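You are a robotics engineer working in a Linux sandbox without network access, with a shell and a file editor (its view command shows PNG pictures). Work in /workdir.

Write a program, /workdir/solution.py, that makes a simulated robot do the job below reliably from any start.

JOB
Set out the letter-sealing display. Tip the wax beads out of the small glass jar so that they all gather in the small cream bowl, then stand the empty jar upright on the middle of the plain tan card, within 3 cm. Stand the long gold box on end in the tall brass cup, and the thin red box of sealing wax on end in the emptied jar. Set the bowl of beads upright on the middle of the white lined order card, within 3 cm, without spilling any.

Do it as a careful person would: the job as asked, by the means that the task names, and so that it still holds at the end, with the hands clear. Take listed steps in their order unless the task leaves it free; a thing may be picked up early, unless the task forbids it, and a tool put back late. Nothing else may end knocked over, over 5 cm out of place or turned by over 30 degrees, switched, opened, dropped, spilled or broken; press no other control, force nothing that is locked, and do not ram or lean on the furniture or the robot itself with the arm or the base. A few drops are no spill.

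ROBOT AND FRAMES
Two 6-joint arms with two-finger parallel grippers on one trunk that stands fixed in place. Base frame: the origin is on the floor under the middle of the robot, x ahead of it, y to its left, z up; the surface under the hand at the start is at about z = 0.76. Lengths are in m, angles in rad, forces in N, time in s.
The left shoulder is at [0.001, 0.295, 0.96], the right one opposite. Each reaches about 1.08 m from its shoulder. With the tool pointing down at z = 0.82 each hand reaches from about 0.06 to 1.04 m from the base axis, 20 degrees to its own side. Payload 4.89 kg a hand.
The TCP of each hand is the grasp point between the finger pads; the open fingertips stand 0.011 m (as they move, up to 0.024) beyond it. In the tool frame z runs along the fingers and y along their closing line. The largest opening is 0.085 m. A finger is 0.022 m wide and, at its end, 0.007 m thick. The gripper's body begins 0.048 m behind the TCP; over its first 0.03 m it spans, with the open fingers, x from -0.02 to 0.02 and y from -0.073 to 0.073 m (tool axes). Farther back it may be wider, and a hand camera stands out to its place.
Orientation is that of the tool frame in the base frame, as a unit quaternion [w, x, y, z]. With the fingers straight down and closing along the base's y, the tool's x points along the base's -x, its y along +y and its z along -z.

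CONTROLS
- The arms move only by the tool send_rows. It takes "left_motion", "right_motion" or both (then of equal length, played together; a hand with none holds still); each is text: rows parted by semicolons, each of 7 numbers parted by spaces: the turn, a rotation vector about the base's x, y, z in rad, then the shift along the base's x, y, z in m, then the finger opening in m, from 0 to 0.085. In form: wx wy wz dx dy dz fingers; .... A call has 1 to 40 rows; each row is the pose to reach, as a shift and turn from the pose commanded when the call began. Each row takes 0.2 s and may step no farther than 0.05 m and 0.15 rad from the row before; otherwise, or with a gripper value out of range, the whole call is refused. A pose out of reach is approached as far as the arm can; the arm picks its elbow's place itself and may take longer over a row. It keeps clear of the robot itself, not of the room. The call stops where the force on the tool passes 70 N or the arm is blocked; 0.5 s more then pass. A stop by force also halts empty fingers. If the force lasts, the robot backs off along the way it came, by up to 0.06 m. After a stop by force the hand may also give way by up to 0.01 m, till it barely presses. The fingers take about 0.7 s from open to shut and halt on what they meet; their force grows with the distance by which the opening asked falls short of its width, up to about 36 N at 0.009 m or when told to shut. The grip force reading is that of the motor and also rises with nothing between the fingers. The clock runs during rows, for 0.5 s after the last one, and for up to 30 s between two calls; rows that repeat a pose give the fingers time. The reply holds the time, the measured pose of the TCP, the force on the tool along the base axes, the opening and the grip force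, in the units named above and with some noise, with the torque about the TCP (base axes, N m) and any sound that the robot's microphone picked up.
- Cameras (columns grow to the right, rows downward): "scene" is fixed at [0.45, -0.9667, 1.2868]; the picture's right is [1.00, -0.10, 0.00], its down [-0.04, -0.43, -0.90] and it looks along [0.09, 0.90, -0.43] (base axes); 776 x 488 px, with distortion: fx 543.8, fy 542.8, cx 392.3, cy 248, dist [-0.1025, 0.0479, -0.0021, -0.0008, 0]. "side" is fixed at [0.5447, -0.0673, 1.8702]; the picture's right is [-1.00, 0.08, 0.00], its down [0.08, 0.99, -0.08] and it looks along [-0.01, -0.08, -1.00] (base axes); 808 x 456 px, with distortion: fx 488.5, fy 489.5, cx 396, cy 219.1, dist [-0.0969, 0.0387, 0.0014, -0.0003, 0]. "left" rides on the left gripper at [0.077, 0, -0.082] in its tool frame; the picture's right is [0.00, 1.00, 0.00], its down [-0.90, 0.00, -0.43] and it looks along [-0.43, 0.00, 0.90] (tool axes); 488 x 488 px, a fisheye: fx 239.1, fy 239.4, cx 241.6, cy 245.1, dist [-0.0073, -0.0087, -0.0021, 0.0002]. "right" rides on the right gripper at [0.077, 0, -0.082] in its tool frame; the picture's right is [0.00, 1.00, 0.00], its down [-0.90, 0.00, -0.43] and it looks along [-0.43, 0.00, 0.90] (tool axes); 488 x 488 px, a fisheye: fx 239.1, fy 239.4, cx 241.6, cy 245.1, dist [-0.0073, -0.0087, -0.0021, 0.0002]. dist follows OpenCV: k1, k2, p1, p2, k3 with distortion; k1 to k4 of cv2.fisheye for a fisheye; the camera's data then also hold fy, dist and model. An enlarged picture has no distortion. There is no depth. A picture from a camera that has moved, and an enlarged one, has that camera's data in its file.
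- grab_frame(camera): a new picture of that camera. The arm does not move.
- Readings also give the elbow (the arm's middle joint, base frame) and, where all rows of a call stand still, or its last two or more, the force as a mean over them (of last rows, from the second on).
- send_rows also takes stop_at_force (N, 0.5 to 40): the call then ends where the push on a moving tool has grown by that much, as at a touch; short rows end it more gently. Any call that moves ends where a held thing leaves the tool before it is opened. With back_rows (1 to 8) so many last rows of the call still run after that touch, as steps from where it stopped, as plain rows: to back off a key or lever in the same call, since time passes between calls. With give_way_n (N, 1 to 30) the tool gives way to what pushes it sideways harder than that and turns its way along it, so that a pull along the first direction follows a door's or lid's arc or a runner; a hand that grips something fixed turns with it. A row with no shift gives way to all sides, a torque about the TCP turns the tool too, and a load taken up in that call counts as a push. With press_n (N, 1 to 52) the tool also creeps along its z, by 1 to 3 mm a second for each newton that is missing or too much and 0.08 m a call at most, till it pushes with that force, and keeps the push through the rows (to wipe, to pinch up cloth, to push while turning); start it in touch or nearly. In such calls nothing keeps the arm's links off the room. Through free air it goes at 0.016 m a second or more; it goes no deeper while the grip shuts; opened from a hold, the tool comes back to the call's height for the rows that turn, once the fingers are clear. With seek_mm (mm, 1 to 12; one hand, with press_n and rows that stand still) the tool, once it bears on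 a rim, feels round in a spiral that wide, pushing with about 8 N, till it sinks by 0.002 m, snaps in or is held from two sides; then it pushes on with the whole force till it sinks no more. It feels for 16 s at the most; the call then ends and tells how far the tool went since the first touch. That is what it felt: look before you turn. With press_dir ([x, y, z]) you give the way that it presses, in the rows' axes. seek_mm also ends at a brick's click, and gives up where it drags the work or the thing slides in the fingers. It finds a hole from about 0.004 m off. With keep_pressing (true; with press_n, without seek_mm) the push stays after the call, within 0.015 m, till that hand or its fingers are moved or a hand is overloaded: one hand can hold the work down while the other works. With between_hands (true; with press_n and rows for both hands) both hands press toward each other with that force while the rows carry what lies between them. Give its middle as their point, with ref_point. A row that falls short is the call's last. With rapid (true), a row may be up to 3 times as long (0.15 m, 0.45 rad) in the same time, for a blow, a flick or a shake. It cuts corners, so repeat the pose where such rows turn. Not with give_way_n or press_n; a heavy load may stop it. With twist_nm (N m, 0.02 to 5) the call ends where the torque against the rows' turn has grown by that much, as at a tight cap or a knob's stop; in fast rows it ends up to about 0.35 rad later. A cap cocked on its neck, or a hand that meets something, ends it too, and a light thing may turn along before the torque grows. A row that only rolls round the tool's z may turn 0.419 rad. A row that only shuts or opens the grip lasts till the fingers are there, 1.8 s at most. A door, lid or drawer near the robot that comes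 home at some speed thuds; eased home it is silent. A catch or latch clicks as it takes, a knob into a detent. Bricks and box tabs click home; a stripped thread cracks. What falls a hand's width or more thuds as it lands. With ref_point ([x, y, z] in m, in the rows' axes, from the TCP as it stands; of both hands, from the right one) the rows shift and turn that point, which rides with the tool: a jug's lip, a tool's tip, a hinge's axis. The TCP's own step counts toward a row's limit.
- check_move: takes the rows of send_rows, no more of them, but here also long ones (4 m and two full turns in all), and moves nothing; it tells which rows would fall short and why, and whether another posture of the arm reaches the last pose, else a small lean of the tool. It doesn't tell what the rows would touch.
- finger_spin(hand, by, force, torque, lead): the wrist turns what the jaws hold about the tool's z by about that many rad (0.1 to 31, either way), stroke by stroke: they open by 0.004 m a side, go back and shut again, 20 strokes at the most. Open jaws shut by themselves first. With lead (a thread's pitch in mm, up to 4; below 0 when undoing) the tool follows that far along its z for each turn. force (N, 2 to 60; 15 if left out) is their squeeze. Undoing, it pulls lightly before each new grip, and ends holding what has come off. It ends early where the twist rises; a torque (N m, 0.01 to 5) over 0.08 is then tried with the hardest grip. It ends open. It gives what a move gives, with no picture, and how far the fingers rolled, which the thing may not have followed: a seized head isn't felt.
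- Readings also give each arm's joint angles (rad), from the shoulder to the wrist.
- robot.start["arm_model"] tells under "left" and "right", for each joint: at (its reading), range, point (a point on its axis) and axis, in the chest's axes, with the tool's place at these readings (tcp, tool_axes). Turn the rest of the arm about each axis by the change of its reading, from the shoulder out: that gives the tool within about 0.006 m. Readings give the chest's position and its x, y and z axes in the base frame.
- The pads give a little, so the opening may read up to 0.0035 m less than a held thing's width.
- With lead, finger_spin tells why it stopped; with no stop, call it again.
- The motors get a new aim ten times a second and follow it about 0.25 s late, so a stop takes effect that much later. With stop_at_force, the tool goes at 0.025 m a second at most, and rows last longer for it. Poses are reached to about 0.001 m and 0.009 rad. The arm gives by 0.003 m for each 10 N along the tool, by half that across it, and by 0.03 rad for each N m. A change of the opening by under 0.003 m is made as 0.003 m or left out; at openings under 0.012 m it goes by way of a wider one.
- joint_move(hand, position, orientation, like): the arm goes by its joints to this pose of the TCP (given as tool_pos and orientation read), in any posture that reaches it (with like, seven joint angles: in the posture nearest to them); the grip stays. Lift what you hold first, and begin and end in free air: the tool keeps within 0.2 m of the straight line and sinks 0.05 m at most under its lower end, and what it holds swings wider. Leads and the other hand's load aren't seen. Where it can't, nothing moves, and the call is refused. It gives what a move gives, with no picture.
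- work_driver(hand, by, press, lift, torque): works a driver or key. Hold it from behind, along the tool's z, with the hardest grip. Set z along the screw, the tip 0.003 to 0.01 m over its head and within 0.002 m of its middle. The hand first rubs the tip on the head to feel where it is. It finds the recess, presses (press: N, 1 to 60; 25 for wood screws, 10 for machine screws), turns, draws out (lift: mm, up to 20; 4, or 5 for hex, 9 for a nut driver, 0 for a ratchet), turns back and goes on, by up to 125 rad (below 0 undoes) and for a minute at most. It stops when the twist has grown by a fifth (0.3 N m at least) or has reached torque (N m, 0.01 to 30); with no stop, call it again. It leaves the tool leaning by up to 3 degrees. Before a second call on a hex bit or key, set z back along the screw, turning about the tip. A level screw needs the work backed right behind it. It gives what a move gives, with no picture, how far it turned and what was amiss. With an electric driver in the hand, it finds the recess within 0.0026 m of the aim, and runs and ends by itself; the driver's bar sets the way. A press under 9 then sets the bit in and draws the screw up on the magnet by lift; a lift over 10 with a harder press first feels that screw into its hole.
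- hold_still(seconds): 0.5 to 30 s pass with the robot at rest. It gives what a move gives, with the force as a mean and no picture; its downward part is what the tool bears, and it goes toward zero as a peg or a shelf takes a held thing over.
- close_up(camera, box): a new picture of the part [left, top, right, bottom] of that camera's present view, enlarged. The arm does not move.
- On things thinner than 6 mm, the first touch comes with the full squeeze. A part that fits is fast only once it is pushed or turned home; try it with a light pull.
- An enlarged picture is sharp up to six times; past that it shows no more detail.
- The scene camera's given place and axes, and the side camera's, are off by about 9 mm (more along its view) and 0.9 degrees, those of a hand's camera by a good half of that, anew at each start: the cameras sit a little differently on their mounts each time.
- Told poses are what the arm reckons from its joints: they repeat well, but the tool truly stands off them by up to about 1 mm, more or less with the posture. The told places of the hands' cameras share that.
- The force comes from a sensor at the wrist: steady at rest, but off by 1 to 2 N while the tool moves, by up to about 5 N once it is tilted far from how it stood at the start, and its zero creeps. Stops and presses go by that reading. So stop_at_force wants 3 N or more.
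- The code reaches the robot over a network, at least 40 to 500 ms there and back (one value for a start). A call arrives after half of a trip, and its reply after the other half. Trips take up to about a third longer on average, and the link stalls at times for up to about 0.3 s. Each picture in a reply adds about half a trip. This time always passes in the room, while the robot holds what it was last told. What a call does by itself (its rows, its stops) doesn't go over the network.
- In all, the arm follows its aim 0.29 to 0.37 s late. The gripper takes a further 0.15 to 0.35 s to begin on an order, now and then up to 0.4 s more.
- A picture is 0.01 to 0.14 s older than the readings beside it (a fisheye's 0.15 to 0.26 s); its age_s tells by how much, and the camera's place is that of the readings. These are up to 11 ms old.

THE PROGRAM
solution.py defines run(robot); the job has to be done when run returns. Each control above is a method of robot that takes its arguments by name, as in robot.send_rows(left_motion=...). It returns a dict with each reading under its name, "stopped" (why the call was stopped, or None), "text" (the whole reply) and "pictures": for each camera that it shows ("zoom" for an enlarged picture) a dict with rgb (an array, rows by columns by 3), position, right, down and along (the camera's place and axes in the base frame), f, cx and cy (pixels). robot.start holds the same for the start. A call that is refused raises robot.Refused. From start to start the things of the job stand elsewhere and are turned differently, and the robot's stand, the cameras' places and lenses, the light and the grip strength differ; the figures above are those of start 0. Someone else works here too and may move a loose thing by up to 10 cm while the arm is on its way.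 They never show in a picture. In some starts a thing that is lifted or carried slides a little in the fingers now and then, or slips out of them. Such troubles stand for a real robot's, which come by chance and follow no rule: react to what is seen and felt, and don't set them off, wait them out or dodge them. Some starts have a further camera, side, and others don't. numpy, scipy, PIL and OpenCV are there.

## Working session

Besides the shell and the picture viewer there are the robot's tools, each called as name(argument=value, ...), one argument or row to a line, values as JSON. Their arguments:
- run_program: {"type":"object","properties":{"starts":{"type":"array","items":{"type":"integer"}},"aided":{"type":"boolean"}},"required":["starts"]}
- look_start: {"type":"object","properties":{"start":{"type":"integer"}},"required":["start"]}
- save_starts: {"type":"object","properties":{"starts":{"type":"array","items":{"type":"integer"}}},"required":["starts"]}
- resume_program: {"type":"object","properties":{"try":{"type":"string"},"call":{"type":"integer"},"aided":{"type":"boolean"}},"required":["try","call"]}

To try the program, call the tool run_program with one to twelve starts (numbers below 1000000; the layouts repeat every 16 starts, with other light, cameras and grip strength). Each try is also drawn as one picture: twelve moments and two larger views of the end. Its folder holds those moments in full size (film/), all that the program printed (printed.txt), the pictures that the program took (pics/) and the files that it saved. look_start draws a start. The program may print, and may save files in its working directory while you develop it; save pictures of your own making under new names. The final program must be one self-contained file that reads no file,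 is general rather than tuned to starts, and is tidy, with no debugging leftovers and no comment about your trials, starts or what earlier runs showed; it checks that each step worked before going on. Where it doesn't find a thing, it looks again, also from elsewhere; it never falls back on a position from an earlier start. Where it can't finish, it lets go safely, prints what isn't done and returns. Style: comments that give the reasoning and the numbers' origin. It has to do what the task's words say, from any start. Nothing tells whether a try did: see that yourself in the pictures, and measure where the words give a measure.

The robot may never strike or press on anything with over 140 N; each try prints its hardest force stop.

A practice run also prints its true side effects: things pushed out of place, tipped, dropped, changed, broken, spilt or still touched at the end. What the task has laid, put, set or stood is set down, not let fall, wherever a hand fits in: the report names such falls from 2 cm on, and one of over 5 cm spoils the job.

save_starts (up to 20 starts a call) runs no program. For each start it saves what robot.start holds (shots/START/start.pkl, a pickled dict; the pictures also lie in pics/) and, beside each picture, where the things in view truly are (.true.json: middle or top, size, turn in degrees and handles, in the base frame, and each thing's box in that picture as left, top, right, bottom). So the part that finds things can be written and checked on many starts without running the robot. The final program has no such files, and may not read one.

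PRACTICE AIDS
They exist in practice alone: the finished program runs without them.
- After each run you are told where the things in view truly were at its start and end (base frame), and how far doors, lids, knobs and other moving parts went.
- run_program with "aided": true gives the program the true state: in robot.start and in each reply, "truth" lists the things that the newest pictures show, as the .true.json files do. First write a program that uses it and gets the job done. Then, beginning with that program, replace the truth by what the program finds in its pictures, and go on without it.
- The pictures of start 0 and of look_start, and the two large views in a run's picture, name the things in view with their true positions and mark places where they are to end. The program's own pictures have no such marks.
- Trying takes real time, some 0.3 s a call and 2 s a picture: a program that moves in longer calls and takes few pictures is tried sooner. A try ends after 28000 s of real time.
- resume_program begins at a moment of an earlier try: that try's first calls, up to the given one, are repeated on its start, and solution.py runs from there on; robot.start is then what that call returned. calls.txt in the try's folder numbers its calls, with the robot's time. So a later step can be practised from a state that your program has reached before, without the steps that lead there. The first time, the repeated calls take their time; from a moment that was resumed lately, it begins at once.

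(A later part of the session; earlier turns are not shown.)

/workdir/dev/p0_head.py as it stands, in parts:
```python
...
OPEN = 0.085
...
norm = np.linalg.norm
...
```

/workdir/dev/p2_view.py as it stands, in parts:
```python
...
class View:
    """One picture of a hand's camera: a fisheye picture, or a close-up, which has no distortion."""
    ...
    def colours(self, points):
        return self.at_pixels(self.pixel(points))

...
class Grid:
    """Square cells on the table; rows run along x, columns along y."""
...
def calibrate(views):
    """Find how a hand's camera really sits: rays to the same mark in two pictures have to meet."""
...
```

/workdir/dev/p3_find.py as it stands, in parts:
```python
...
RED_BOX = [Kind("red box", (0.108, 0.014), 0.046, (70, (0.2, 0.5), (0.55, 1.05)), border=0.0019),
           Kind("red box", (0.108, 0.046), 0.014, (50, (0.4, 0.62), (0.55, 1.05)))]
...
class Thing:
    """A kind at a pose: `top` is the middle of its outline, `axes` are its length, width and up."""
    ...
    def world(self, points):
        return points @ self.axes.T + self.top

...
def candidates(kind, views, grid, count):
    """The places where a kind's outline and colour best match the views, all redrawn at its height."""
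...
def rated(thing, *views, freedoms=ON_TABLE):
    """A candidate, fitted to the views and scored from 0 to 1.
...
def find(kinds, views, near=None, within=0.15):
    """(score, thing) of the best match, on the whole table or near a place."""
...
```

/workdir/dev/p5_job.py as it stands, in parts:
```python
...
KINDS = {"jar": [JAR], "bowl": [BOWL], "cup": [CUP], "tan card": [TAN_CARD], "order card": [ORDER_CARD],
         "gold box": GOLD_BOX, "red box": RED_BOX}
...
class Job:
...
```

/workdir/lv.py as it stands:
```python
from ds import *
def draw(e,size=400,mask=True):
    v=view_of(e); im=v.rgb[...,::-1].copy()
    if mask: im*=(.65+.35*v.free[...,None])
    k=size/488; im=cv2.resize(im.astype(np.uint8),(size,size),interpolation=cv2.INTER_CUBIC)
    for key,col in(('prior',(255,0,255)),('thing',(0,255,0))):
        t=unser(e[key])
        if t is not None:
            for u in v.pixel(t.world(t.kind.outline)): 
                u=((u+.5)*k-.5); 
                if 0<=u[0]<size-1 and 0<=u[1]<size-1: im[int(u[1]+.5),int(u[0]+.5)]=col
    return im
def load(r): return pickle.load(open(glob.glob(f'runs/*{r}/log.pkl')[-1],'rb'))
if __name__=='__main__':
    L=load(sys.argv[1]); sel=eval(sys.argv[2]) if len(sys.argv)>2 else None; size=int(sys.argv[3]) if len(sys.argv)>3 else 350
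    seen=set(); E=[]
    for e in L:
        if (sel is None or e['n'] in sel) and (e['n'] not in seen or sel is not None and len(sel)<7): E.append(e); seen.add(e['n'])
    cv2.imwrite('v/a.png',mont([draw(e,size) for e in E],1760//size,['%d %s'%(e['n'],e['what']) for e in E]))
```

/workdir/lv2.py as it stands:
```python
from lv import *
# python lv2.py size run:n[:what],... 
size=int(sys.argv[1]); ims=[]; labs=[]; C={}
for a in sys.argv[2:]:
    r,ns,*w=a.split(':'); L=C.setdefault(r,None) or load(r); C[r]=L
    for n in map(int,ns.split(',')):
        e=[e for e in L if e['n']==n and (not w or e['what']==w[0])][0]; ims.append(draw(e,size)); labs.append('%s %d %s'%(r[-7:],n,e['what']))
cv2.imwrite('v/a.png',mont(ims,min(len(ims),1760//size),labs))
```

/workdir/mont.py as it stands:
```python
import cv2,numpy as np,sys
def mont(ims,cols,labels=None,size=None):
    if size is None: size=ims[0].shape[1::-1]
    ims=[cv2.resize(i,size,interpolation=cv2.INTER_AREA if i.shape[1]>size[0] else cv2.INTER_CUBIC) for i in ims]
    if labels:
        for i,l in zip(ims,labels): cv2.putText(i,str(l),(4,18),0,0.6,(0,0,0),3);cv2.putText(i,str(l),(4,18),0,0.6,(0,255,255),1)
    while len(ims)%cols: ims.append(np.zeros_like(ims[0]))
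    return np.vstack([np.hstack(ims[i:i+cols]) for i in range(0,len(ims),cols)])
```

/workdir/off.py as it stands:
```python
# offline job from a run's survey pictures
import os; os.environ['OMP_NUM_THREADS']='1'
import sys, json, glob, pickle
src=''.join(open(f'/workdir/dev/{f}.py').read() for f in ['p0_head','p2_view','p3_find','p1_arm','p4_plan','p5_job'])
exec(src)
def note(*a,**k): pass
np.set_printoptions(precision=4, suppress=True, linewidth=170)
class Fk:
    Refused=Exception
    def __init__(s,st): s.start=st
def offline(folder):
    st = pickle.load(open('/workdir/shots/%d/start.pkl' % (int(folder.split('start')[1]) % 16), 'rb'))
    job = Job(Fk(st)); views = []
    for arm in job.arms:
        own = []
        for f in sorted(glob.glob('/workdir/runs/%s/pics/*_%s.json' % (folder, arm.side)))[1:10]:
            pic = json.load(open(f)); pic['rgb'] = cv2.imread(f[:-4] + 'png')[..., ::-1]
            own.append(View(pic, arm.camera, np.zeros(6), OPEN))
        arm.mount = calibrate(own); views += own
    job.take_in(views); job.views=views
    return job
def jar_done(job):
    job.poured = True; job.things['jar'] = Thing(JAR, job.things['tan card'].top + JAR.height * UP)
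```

View /workdir/runs/032_start192/film.png

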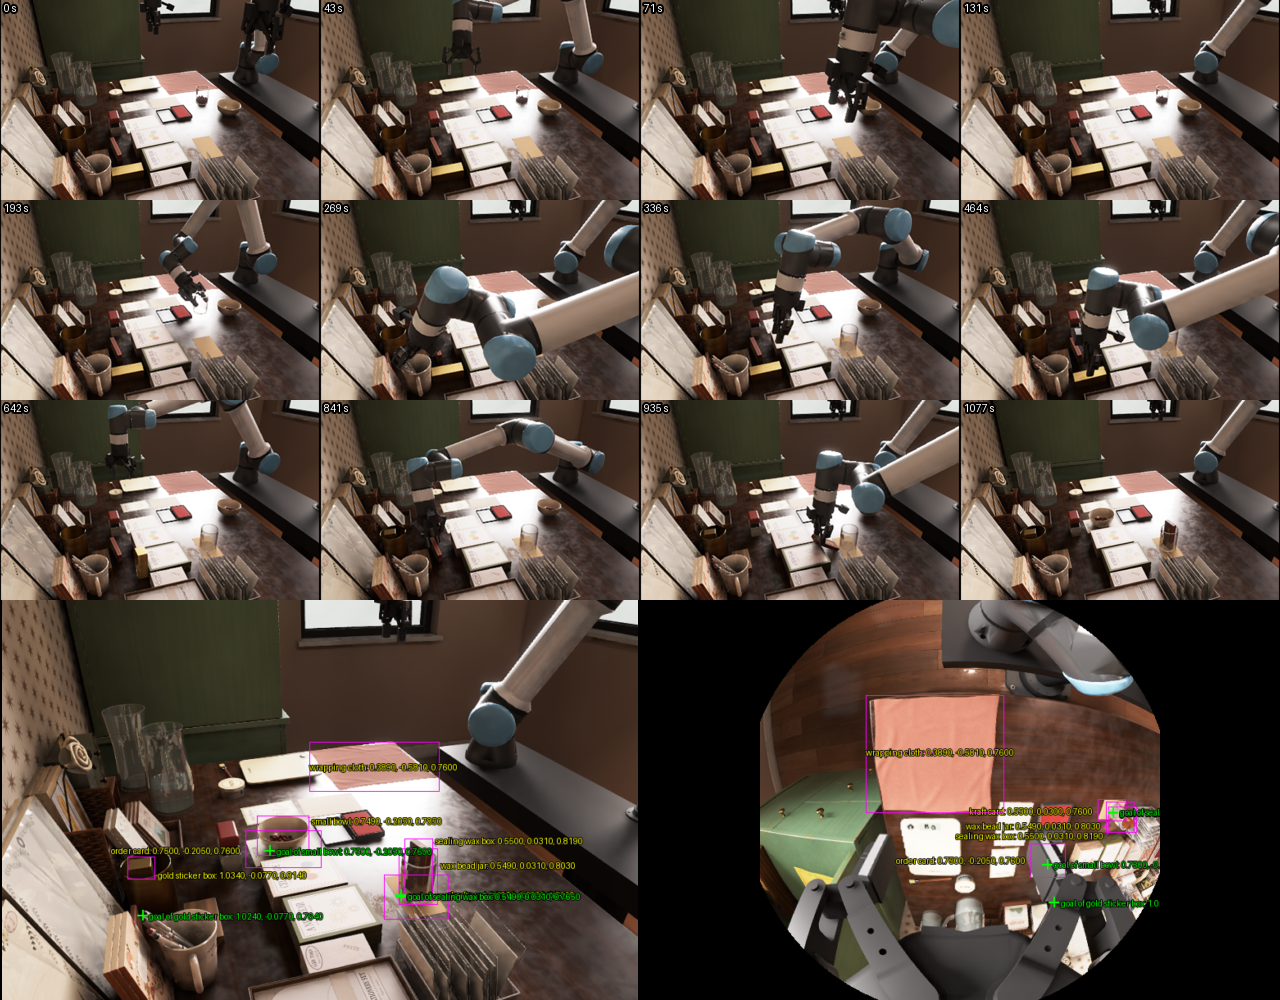

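```bash
cd /workdir && head -8 runs/032_start192/log.txt; for s in $(seq 193 203); do echo $s $(head -7 runs/032_start$s/log.txt | awk '{print $NF}'); done; for s in 196 202; do echo == $s; grep -B7 -A22 TROUBLE runs/032_start$s/log.txt | grep -v "s0.00" | cut -c1-130; done
```

```text
#58 t108 found jar [ 0.4084 -0.3029  0.8025] s1.00
#58 t108 found bowl [ 0.3375 -0.1663  0.7845] s1.00
#58 t108 found cup [ 1.0258 -0.0771  0.764 ] s0.98
#58 t108 found tan card [0.5495 0.0294 0.7605] s1.00
#58 t108 found order card [ 0.751  -0.2049  0.7605] s1.00
#58 t108 found gold box [0.8664 0.0818 0.7755] s1.00
#58 t108 found red box [0.9522 0.0016 0.767 ] s1.00
#58 t108 grasp jar cost 0.97 right head 108 lean 60 open 0.085 [ 0.4099 -0.3077  0.812 ]
193 s1.00 s1.00 s1.00 s1.00 s1.00 s1.00 s0.90
194 s1.00 s1.00 s0.98 s1.00 s1.00 s1.00 s1.00
195 s1.00 s1.00 s1.00 s1.00 s1.00 s1.00 s1.00
196 s1.00 s1.00 s1.00 s1.00 s1.00 s1.00 s0.96
197 s1.00 s1.00 s1.00 s1.00 s1.00 s1.00 s0.88
198 s1.00 s1.00 s1.00 s1.00 s1.00 s1.00 s1.00
199 s1.00 s1.00 s0.95 s1.00 s1.00 s1.00 s1.00
200 s1.00 s1.00 s0.98 s1.00 s1.00 s1.00 s0.94
201 s1.00 s1.00 s1.00 s1.00 s1.00 s1.00 s1.00
202 s1.00 s1.00 s1.00 s1.00 s1.00 s1.00 s1.00
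203 s1.00 s1.00 s1.00 s1.00 s1.00 s1.00 s1.00
== 196
#166 t310 grasp red box cost 2.14 right head 0 lean 29 open 0.028 [0.7808 0.2042 0.8047]
#171 t326 spot red box [0.823  0.2048 0.783 ] s1.00
#174 t330 spot red box [0.823  0.2043 0.783 ] s1.00
#176 t335 width 0.0140 42.1
#179 t336 zoom  s1.49 panel 0.00
#179 t336 held red box [0.823  0.2045 0.7827]/1 d0.2 turn 0.1
#180 t338 STOP send_rows stopped in row 9 (right hand): the held thing left the tool; the commanded 
#180 t338 TROUBLE the right arm stopped: stopped in row 9 (right hand): the held thing left the tool; the commanded pose is now th
#182 t340 mishap red box [0.8196 0.2033 0.8511]
#182 t340 width 0.0031 0.1 [0.7778 0.203  0.8727]
#184 t342 released 0.0193 0.0190
#210 t383 seek red box [0.8137 0.2043 0.783 ] s1.00
#210 t383 found red box [0.8138 0.2018 0.7833] s1.00
#210 t383 level 1.0000
#210 t383 grasp red box cost 2.54 right head -1 lean 29 open 0.028 [0.7817 0.2049 0.8047]
#215 t404 spot red box [0.8137 0.2044 0.783 ] s1.00
#218 t407 spot red box [0.8137 0.2041 0.783 ] s1.00
#220 t412 width 0.0140 43.2
#223 t413 zoom  s1.54 panel 0.00
#223 t413 held red box [0.8134 0.2048 0.783 ]/0 d0.2 turn 0.0
#227 t418 zoom  s1.25 panel 9.63
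#227 t418 held red box [0.7993 0.2055 0.8988]/0 d0.1 turn 0.0
#227 t418 aim jar 1.1605 264.0000
#231 t423 zoom  s1.35 panel 9.63
== 202
#117 t241 width 0.0372 32.6
#120 t242 zoom  s1.89 panel 0.00
#120 t242 held gold box [ 0.8653 -0.0154  0.776 ]/0 d0.5 turn 0.0
#124 t248 zoom  s1.78 panel 36.63
#125 t248 zoom  s1.81 panel 36.63
#125 t248 held gold box [ 0.8647 -0.0367  0.8662]/34 d28.7 turn 34.5
#125 t248 spot cup [ 1.024  -0.1272  0.764 ] s1.00
#125 t248 TROUBLE the gold box has slid in the fingers
#127 t251 mishap gold box [ 0.8654 -0.0371  0.8664]
#127 t251 width 0.0372 33.1 [ 0.8643 -0.0706  0.9162]
#132 t255 zoom  s1.82 panel 36.63
#132 t255 held gold box [ 0.8647 -0.037   0.8663]/35 d0.3 turn 0.0
#135 t265 STOP send_rows stopped in row 10 (right hand): the force on the tool changed by as much as
#135 t265 down 0.0020 [-0.2  1.4  6.1] [-0.42  0.06 -0.02]
#137 t267 low gold box [ 0.8685 -0.0035  0.7901]
#138 t269 released 0.0432 0.0430
#163 t305 seek gold box [ 0.8689 -0.0037  0.7755] s1.00
#163 t305 found gold box [ 0.8689 -0.0037  0.7755] s0.93
#163 t305 level 1.0000
#163 t305 grasp red box cost 1.31 right head -0 lean 15 open 0.028 [0.8281 0.0711 0.8045]
#168 t324 spot red box [0.8614 0.0716 0.783 ] s1.00
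#168 t324 spot gold box [ 0.8683 -0.0035  0.7755] s1.00
#171 t328 spot red box [0.8614 0.0713 0.783 ] s1.00
#171 t328 spot gold box [ 0.8683 -0.0035  0.7755] s1.00
#173 t334 width 0.0139 32.8
```

```bash
cd /workdir && ls shots | head -30 | tr '\n' ' '; ls runs/032_start192/pics | head -30 | tr '\n' ' '; du -sh runs; df -h . | tail -1; cat > t51.py <<'E'
from off import *
def surveyed(folder):
    st = pickle.load(open('/workdir/shots/%d/start.pkl' % (int(folder.split('start')[1]) % 16), 'rb'))
    job = Job(Fk(st)); views = []; c='runs/%s/mounts2.pkl'%folder; ms=pickle.load(open(c,'rb')) if os.path.exists(c) else {}
    for arm in job.arms:
        own = []
        for f in sorted(glob.glob('/workdir/runs/%s/pics/*_%s.json' % (folder, arm.side)))[1:10]:
            pic = json.load(open(f)); pic['rgb'] = cv2.imread(f[:-4] + 'png')[..., ::-1]
            own.append(View(pic, arm.camera, ms.get(arm.side,np.zeros(6)), OPEN))
        if arm.side not in ms: ms[arm.side] = calibrate(own)
        views += own
    pickle.dump(ms,open(c,'wb')); return views
def truth(folder):
    T={}
    for f in glob.glob('shots/%d/pics/*.true.json'%(int(folder.split('start')[1]) % 16))+glob.glob('shots/%d/*.true.json'%(int(folder.split('start')[1]) % 16)):
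        d=json.load(open(f))
        for t in (d if isinstance(d,list) else d.get('things',[])): T[t['name']]=t
    return T
FOLD=[os.path.basename(f) for f in sorted(glob.glob('runs/02[05689]_*')+glob.glob('runs/03[012]_*'))]
if __name__=='__main__':
    out=[]
    for folder in FOLD[int(sys.argv[1])::2]:
        try: views=surveyed(folder)
        except Exception as e: print(folder,e); continue
        T=truth(folder); grid=Grid((0.12, -0.62), (1.16, 0.56), 0.002)
        for name,tn in (('gold box','gold sticker box'),('red box','sealing wax box')):
            for k,kind in enumerate(KINDS[name]):
                for thing in candidates(kind,views,grid,7):
                    showing = [v for v in views if v.colours(thing.world(kind.outline)[None])[1].mean() > 0.4]
                    showing.sort(key=lambda v: norm(v.eye[:2] - thing.top[:2]))
                    s=[rated(thing,v)[0] for v in showing[:5]]
                    if max(s[:3],default=0)>0.45:
                        m=[rated(thing,*showing[:n])[0] for n in (2,3,4,6)]
                        out.append((folder,name,k,thing.top,norm(thing.top[:2]-T[tn]['centre'][:2]) if tn in T else -1,s,m))
        pickle.dump(out,open('t51_%s.pkl'%sys.argv[1],'wb'))
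E
(python t51.py 0 > t51_0.txt 2>&1 & python t51.py 1 > t51_1.txt 2>&1 & sleep 100; cat t51_?.txt; python -c "
import pickle; d=pickle.load(open('t51_0.pkl','rb')); print(len(d), len({x[0] for x in d}), d[:2])")
```

```text
0 1 10 11 12 13 14 15 2 3 4 5 6 7 8 9 000_left.json 000_left.png 000_right.json 000_right.png 000_scene.json 000_scene.png 000_side.json 000_side.png 005_right.json 005_right.png 009_right.json 009_right.png 012_right.json 012_right.png 016_right.json 016_right.png 020_right.json 020_right.png 025_right.json 025_right.png 029_right.json 029_right.png 033_right.json 033_right.png 036_right.json 036_right.png 041_left.json 041_left.png 045_left.json 045_left.png 17G	runs
/dev/vda        252G   20G   62G  25% /
91 8 [('020_start100', 'gold box', 0, array([0.817, 0.131, 0.791]), np.float64(0.0020000000000000018), [np.float64(0.837037037037037), np.float64(1.0), np.float64(0.7250000000000001), np.float64(0.9), np.float64(0.9214285714285714)], [np.float64(0.9539021164021164), np.float64(0.8466931216931217), np.float64(0.9659970238095238), np.float64(0.9053333333333333)]), ('020_start100', 'red box', 0, array([0.811, 0.171, 0.806]), np.float64(0.001414213562373057), [np.float64(0.9803571428571429), np.float64(0.8784), np.float64(0.9), np.float64(0.9536842105263158), np.float64(0.89)], [np.float64(0.9896226415094339), np.float64(0.8978571428571428), np.float64(0.8507474226804124), np.float64(0.9211274509803922)])]
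```

```bash
cd /workdir && python lv2.py 290 032_start192:261,265,269,274,278,282:seek,  2>/dev/null || (grep -n "seek gold" runs/032_start192/log.txt | sed -n 13,18p | cut -c1-40)
```

```text
119:#261 t532 seek gold box [0.8656 0.08
120:#265 t537 seek gold box [0.8656 0.08
121:#269 t542 seek gold box [0.8656 0.08
122:#273 t547 seek gold box [0.8656 0.08
123:#278 t563 seek gold box [0.8656 0.08
124:#282 t568 seek gold box [0.9422 0.00
```

```bash
cd /workdir && python lv2.py 350 032_start192:261,265,269,273,278,282,345,370,375,378
```

```text
(no output)
```

View /workdir/v/a.png

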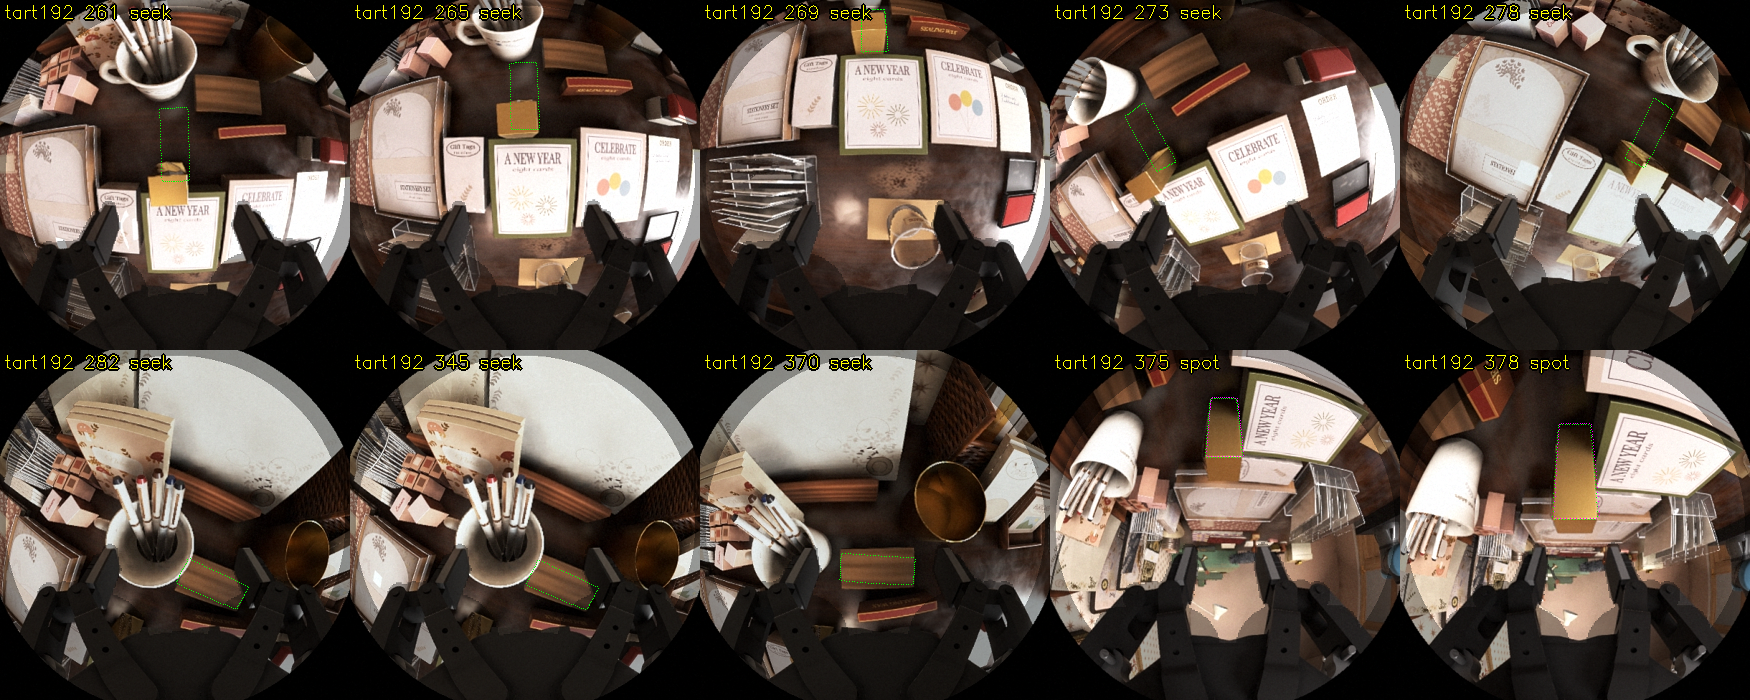

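```bash
cd /workdir && sleep 330; pgrep -f t51.py; cat t51_?.txt; cat > t52.py <<'E'
import pickle, numpy as np
d=sum([pickle.load(open('t51_%d.pkl'%k,'rb')) for k in (0,1)],[])
print(len({x[0] for x in d}))
F={'max3':lambda s,m:max(s[:3]),'mean3':lambda s,m:np.mean(s[:3]),'second5':lambda s,m:sorted(s)[-2] if len(s)>1 else 0,'m2':lambda s,m:m[0],'m3':lambda s,m:m[1],'m4':lambda s,m:m[2],'m6':lambda s,m:m[3],'maxm':lambda s,m:max(m[:3]),'max+m4':lambda s,m:(max(s[:3])+m[2])/2,'max+m3':lambda s,m:(max(s[:3])+m[1])/2}
for name in('gold box','red box'):
  for n,f in F.items():
    T={};D={}
    for folder,nm,k,top,dist,s,m in d:
        if nm!=name: continue
        if dist<0.006 and k==0: T[folder]=max(T.get(folder,0),f(s,m))
        elif dist>0.006: D[folder]=max(D.get(folder,0),f(s,m))
    t=np.sort(list(T.values())); e=np.sort(list(D.values()))[::-1]; mg=np.sort([T[k]-D.get(k,0) for k in T])
    print(name,'%-8s'%n,len(t),t[:5].round(2),'decoys',e[:5].round(2),'margin',mg[:3].round(2))
E
python t52.py
```

```text
10856
10857
84
gold box max3     84 [1. 1. 1. 1. 1.] decoys [0.91 0.9  0.88 0.85 0.85] margin [0.09 0.1  0.12]
gold box mean3    84 [0.78 0.82 0.84 0.85 0.88] decoys [0.85 0.78 0.78 0.77 0.76] margin [0.05 0.09 0.13]
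gold box second5  84 [0.92 0.98 1.   1.   1.  ] decoys [0.87 0.85 0.83 0.82 0.81] margin [0.13 0.15 0.17]
gold box m2       84 [0.86 0.9  0.91 0.92 0.93] decoys [0.63 0.62 0.62 0.61 0.6 ] margin [0.32 0.35 0.36]
gold box m3       84 [0.79 0.82 0.85 0.86 0.86] decoys [0.65 0.64 0.63 0.62 0.62] margin [0.3  0.33 0.33]
gold box m4       84 [0.88 0.89 0.92 0.92 0.94] decoys [0.62 0.62 0.61 0.6  0.59] margin [0.35 0.36 0.37]
gold box m6       84 [0.91 0.92 0.92 0.92 0.93] decoys [0.59 0.59 0.59 0.58 0.58] margin [0.36 0.39 0.4 ]
gold box maxm     84 [0.95 0.96 0.97 0.97 0.97] decoys [0.65 0.64 0.63 0.63 0.62] margin [0.35 0.35 0.36]
gold box max+m4   84 [0.94 0.95 0.96 0.96 0.97] decoys [0.73 0.71 0.7  0.7  0.7 ] margin [0.26 0.27 0.28]
gold box max+m3   84 [0.9  0.91 0.92 0.93 0.93] decoys [0.78 0.72 0.71 0.71 0.71] margin [0.22 0.24 0.24]
red box max3     84 [0.9 0.9 0.9 0.9 0.9] decoys [1.   1.   1.   0.99 0.89] margin [-0.08 -0.03 -0.02]
red box mean3    84 [0.62 0.63 0.67 0.74 0.75] decoys [0.96 0.92 0.92 0.87 0.77] margin [-0.11 -0.09 -0.08]
red box second5  84 [0.84 0.9  0.9  0.9  0.91] decoys [1.   1.   0.99 0.99 0.83] margin [-0.08 -0.06 -0.03]
red box m2       84 [0.51 0.58 0.6  0.63 0.74] decoys [0.98 0.98 0.84 0.79 0.76] margin [-0.15 -0.13 -0.09]
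red box m3       84 [0.83 0.84 0.85 0.86 0.86] decoys [0.98 0.91 0.86 0.82 0.82] margin [-0.03  0.    0.09]
red box m4       84 [0.7  0.85 0.86 0.86 0.88] decoys [0.99 0.86 0.85 0.82 0.78] margin [0.   0.01 0.08]
red box m6       84 [0.8  0.88 0.88 0.88 0.89] decoys [0.95 0.92 0.9  0.8  0.8 ] margin [0.04 0.05 0.05]
red box maxm     84 [0.9  0.9  0.91 0.93 0.93] decoys [0.99 0.98 0.86 0.86 0.82] margin [-0.07  0.01  0.08]
red box max+m4   84 [0.8  0.88 0.89 0.9  0.91] decoys [0.99 0.93 0.92 0.91 0.79] margin [0.   0.   0.02]
red box max+m3   84 [0.89 0.9  0.9  0.9  0.9 ] decoys [0.99 0.95 0.93 0.91 0.81] margin [-0.06  0.    0.04]
```

```bash
cd /workdir && python - <<'E'
import pickle, numpy as np
np.set_printoptions(precision=2,suppress=True)
d=sum([pickle.load(open('t51_%d.pkl'%k,'rb')) for k in (0,1)],[])
r=[x for x in d if x[1]=='red box' and x[4]>0.006]
r.sort(key=lambda x:-max(x[5][:3]))
for f,n,k,top,dist,s,m in r[:22]: print(f,k,np.round(top,3).tolist(),'%.3f'%dist,np.array(s),np.array(m))
print('kind 0 decoys', sorted([round(max(x[5][:3]),2) for x in r if x[2]==0])[-5:])
E
diff bak/08/p3_find.py dev/p3_find.py | grep -A3 -B3 "RED_BOX ="
```

```text
032_start192 1 [0.951, -0.001, 0.774] 0.069 [1.   0.81 0.96 1.   0.92] [0.79 0.82 0.86 0.8 ]
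020_start112 1 [0.951, -0.001, 0.774] 0.069 [0.9  1.   0.98 0.7  0.99] [0.84 0.86 0.85 0.92]
026_start144 1 [0.951, -0.001, 0.774] 0.069 [0.92 1.   0.85 1.   0.56] [0.98 0.98 0.99 0.95]
029_start176 1 [0.951, -0.001, 0.774] 0.069 [0.82 0.99 0.79 0.55 1.  ] [0.98 0.91 0.82 0.9 ]
026_start144 1 [1.119, -0.437, 0.774] 0.471 [0.31 0.9  0.38 0.32 0.23] [0.6  0.52 0.48 0.48]
026_start141 1 [1.007, 0.105, 0.774] 0.206 [0.89 0.26 0.52 0.42 0.37] [0.68 0.61 0.67 0.52]
028_start157 0 [0.827, 0.169, 0.806] 0.015 [0.39 0.41 0.87 0.29 0.3 ] [0.41 0.46 0.44 0.42]
026_start143 1 [1.011, 0.149, 0.774] 0.223 [0.57 0.48 0.87 0.25 0.32] [0.67 0.57 0.51 0.5 ]
032_start192 1 [1.121, -0.435, 0.774] 0.470 [0.33 0.87 0.23 0.42 0.33] [0.6  0.51 0.49 0.47]
025_start129 0 [0.829, 0.171, 0.806] 0.017 [0.48 0.45 0.87 0.31 0.48] [0.51 0.51 0.45 0.44]
028_start159 1 [1.009, 0.151, 0.774] 0.222 [0.5  0.43 0.86 0.23 0.11] [0.65 0.64 0.53 0.49]
028_start154 0 [1.063, 0.223, 0.806] 0.251 [0.4  0.86 0.74 0.16 0.28] [0.69 0.68 0.57 0.46]
029_start176 1 [1.119, -0.439, 0.774] 0.473 [0.28 0.85 0.17 0.34 0.03] [0.5  0.43 0.4  0.4 ]
025_start132 1 [0.901, 0.049, 0.774] 0.152 [0.7  0.5  0.84 0.61 0.48] [0.68 0.75 0.71 0.66]
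020_start100 0 [0.827, 0.171, 0.806] 0.015 [0.46 0.44 0.84 0.29 0.4 ] [0.43 0.39 0.37 0.39]
025_start132 0 [0.827, 0.171, 0.806] 0.015 [0.52 0.46 0.84 0.29 0.32] [0.48 0.5  0.44 0.46]
026_start148 0 [0.827, 0.171, 0.806] 0.015 [0.51 0.43 0.84 0.29 0.42] [0.46 0.5  0.46 0.44]
028_start161 0 [0.827, 0.173, 0.806] 0.015 [0.5  0.49 0.84 0.29 0.49] [0.47 0.49 0.43 0.45]
031_start191 1 [1.011, 0.151, 0.774] 0.224 [0.52 0.38 0.84 0.26 0.41] [0.5  0.63 0.57 0.57]
031_start180 1 [0.899, 0.049, 0.774] 0.151 [0.65 0.62 0.83 0.61 0.56] [0.65 0.78 0.71 0.66]
029_start175 1 [1.011, 0.153, 0.774] 0.225 [0.52 0.34 0.83 0.22 0.09] [0.58 0.64 0.55 0.53]
029_start173 0 [0.827, 0.171, 0.806] 0.015 [0.48 0.41 0.83 0.3  0.42] [0.43 0.47 0.44 0.4 ]
kind 0 decoys [np.float64(0.84), np.float64(0.84), np.float64(0.86), np.float64(0.87), np.float64(0.87)]
< GOLD, RED = (110, (0.67, 0.88), (0.42, 0.63)), (70, (0.2, 0.5), (0.55, 1.05))
53,54c53,58
< GOLD_BOX = [Kind("gold box", (0.1, a), b, GOLD) for a, b in ((0.038, 0.031), (0.031, 0.038))]
< RED_BOX = [Kind("red box", (0.108, a), b, RED, border=0.0019) for a, b in ((0.014, 0.046), (0.046, 0.014))]
---
> GOLD_BOX = [Kind("gold box", (0.1, width), height, (110, (0.67, 0.88), (0.42, 0.63)))
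>             for width, height in ((0.038, 0.031), (0.031, 0.038))]
> RED_BOX = [Kind("red box", (0.108, 0.014), 0.046, (70, (0.2, 0.5), (0.55, 1.05)), border=0.0019),
>            Kind("red box", (0.108, 0.046), 0.014, (50, (0.4, 0.62), (0.55, 1.05)))]
> # Their colours once the faces in the shade count too.
> ANY_FACE = {"gold box": (35, (0.68, 0.9), (0.25, 0.58)), "red box": (25, (0.15, 0.56), (0.5, 1.15))}
```

```bash
cd /workdir && cat > t53.py <<'E'
from t51 import *
from mont import mont
def view_of(e):
    v=View.__new__(View); v.__dict__.update(e['view']); v.rgb=v.rgb.astype(np.float32); v.free=v.free.astype(np.float32); return v
S=[]
d=sum([pickle.load(open('t51_%d.pkl'%k,'rb')) for k in (0,1)],[])
r=[x for x in d if x[1]=='red box' and x[4]>0.006 and x[2]==1]; r.sort(key=lambda x:-max(x[5][:3]))
for f,n,k,top,dist,s,m in r[:14]:
    views=surveyed(f); sc,t=find([RED_BOX[1]],views,top,0.01)
    showing = [v for v in views if v.colours(t.world(t.kind.outline)[None])[1].mean() > 0.4]; showing.sort(key=lambda v: norm(v.eye[:2] - t.top[:2]))
    for v in showing[:2]: S.append((0,f,rated(t,v)[1],v))
for f in sorted(glob.glob('runs/03[012]*/log.pkl')+glob.glob('runs/029*/log.pkl')):
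    n=0
    for e in pickle.load(open(f,'rb')):
        if e['what'] in('spot','seek') and e['thing'][0]=='red box' and e['thing'][2]==0.014 and e['score']>0.8:
            t=Thing(RED_BOX[1],*e['thing'][3:5]); v=view_of(e); n+=1
            if n<=4 and v.colours(t.world(t.kind.outline)[None])[1].mean() > 0.8: S.append((1,f[5:17],t,v))
pickle.dump([(a,b,t.top,t.axes,v.__dict__) for a,b,t,v in S],open('t53.pkl','wb'))
ims=[];lab=[]
for a,b,t,v in S:
    x,y=np.meshgrid(np.arange(-.064,.064,.0006),np.arange(-.033,.033,.0006))
    ims.append(v.colours(t.world(np.dstack([x,y,0*x])))[0][...,::-1].clip(0,255).astype(np.uint8).copy()); lab.append('%d %s'%(a,b[-3:]))
cv2.imwrite('v/a.png',mont(ims,8,lab))
E
python t53.py
```

```text
(no output)
```

View /workdir/v/a.png

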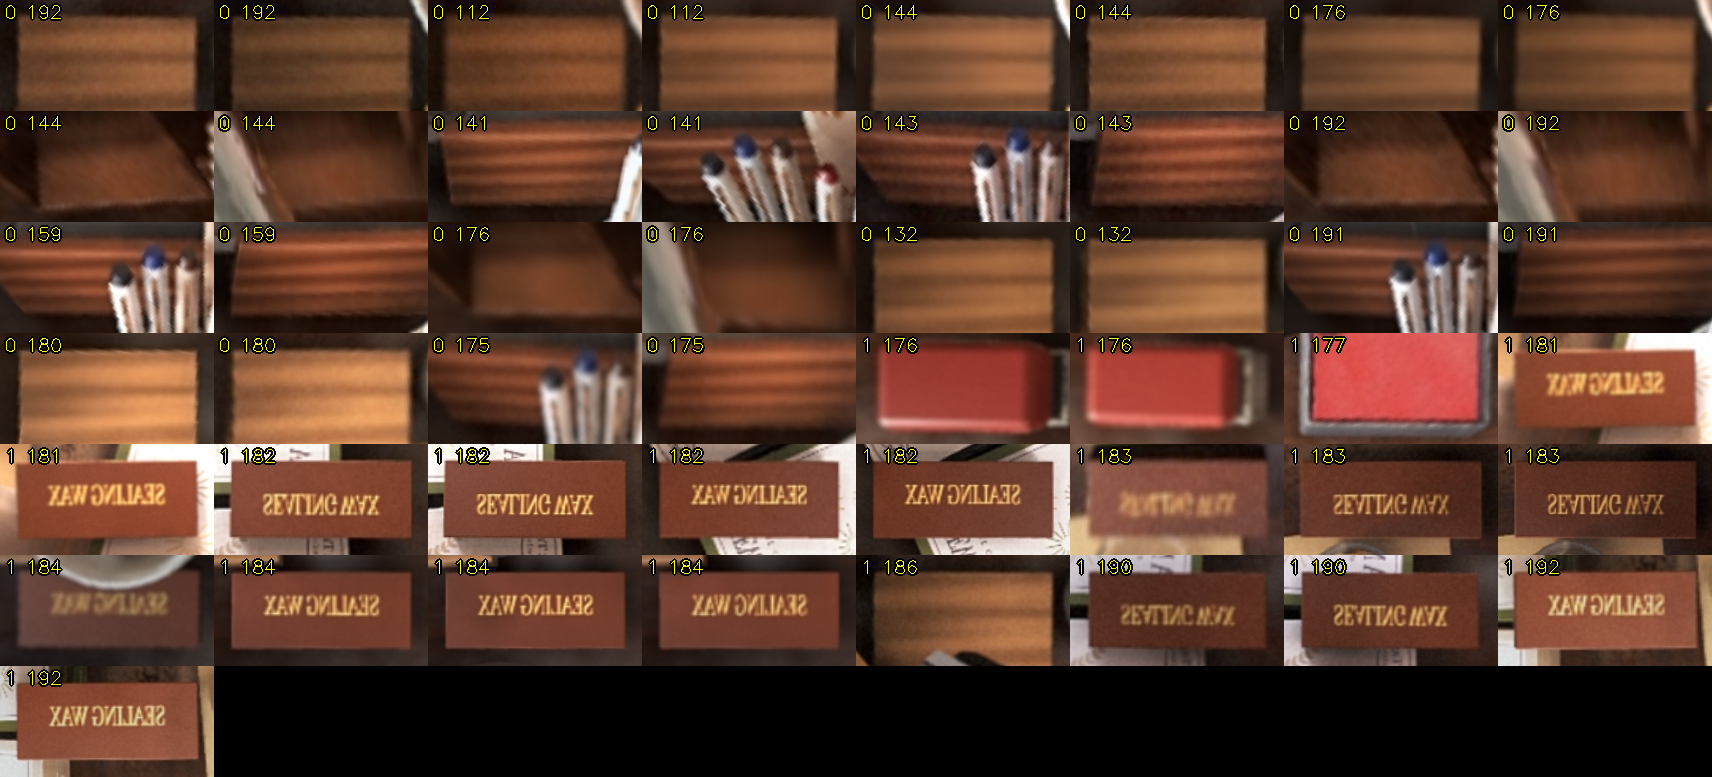

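```bash
cd /workdir && cat > t54.py <<'E'
from off import *
for a,b,top,axes,vd in pickle.load(open('t53.pkl','rb')):
    v=View.__new__(View); v.__dict__.update(vd); t=Thing(RED_BOX[1],top,axes)
    x,y=np.meshgrid(np.arange(-.04,.04,.001),np.arange(-.014,.014,.001))
    rgb,free=v.colours(t.world(np.dstack([x,y,0*x]))); rgb=cv2.GaussianBlur(rgb,(0,0),1)+1
    h=rgb[...,1]/rgb[...,0]; g=rgb[...,1]
    op=lambda im:cv2.morphologyEx(im,cv2.MORPH_OPEN,np.ones((1,11)))
    print(a,b[-3:],' '.join('%.2f'%np.mean(m[free]) for m in (h>np.median(h[free])+.06,h>np.median(h[free])+.1,g>1.2*op(g),g>1.2*cv2.morphologyEx(g,cv2.MORPH_OPEN,np.ones((15,15))))),end=' | ')
E
python t54.py | fold -w 150
```

```text
0 192 0.00 0.00 0.00 0.00 | 0 192 0.00 0.00 0.00 0.01 | 0 112 0.00 0.00 0.00 0.00 | 0 112 0.00 0.00 0.00 0.00 | 0 144 0.00 0.00 0.00 0.00 | 0 144 0.00
 0.00 0.00 0.00 | 0 176 0.00 0.00 0.00 0.00 | 0 176 0.00 0.00 0.00 0.00 | 0 144 0.00 0.00 0.00 0.00 | 0 144 0.03 0.02 0.03 0.05 | 0 141 0.00 0.00 0.00
 0.42 | 0 141 0.41 0.33 0.20 0.65 | 0 143 0.38 0.35 0.15 0.51 | 0 143 0.00 0.00 0.00 0.45 | 0 192 0.00 0.00 0.00 0.00 | 0 192 0.05 0.04 0.04 0.05 | 0 
159 0.38 0.34 0.13 0.57 | 0 159 0.00 0.00 0.00 0.41 | 0 176 0.00 0.00 0.00 0.00 | 0 176 0.09 0.07 0.04 0.07 | 0 132 0.00 0.00 0.00 0.03 | 0 132 0.00 0
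.00 0.00 0.02 | 0 191 0.42 0.38 0.12 0.55 | 0 191 0.00 0.00 0.00 0.41 | 0 180 0.00 0.00 0.00 0.02 | 0 180 0.00 0.00 0.00 0.00 | 0 175 0.44 0.42 0.08 0
.41 | 0 175 0.00 0.00 0.00 0.31 | 1 176 0.00 0.00 0.00 0.00 | 1 176 0.06 0.05 0.01 0.02 | 1 177 0.00 0.00 0.00 0.00 | 1 181 0.40 0.30 0.13 0.42 | 1 18
1 0.39 0.32 0.15 0.40 | 1 182 0.36 0.28 0.18 0.39 | 1 182 0.32 0.22 0.19 0.38 | 1 182 0.33 0.24 0.17 0.38 | 1 182 0.29 0.18 0.18 0.38 | 1 183 0.19 0.0
2 0.02 0.35 | 1 183 0.30 0.18 0.18 0.39 | 1 183 0.28 0.16 0.19 0.38 | 1 184 0.25 0.04 0.05 0.37 | 1 184 0.37 0.27 0.15 0.40 | 1 184 0.32 0.22 0.18 0.3
9 | 1 184 0.35 0.25 0.17 0.39 | 1 186 0.00 0.00 0.00 0.01 | 1 190 0.34 0.25 0.14 0.40 | 1 190 0.34 0.25 0.16 0.39 | 1 192 0.38 0.32 0.13 0.38 | 1 192 
0.37 0.31 0.15 0.37 | 
```

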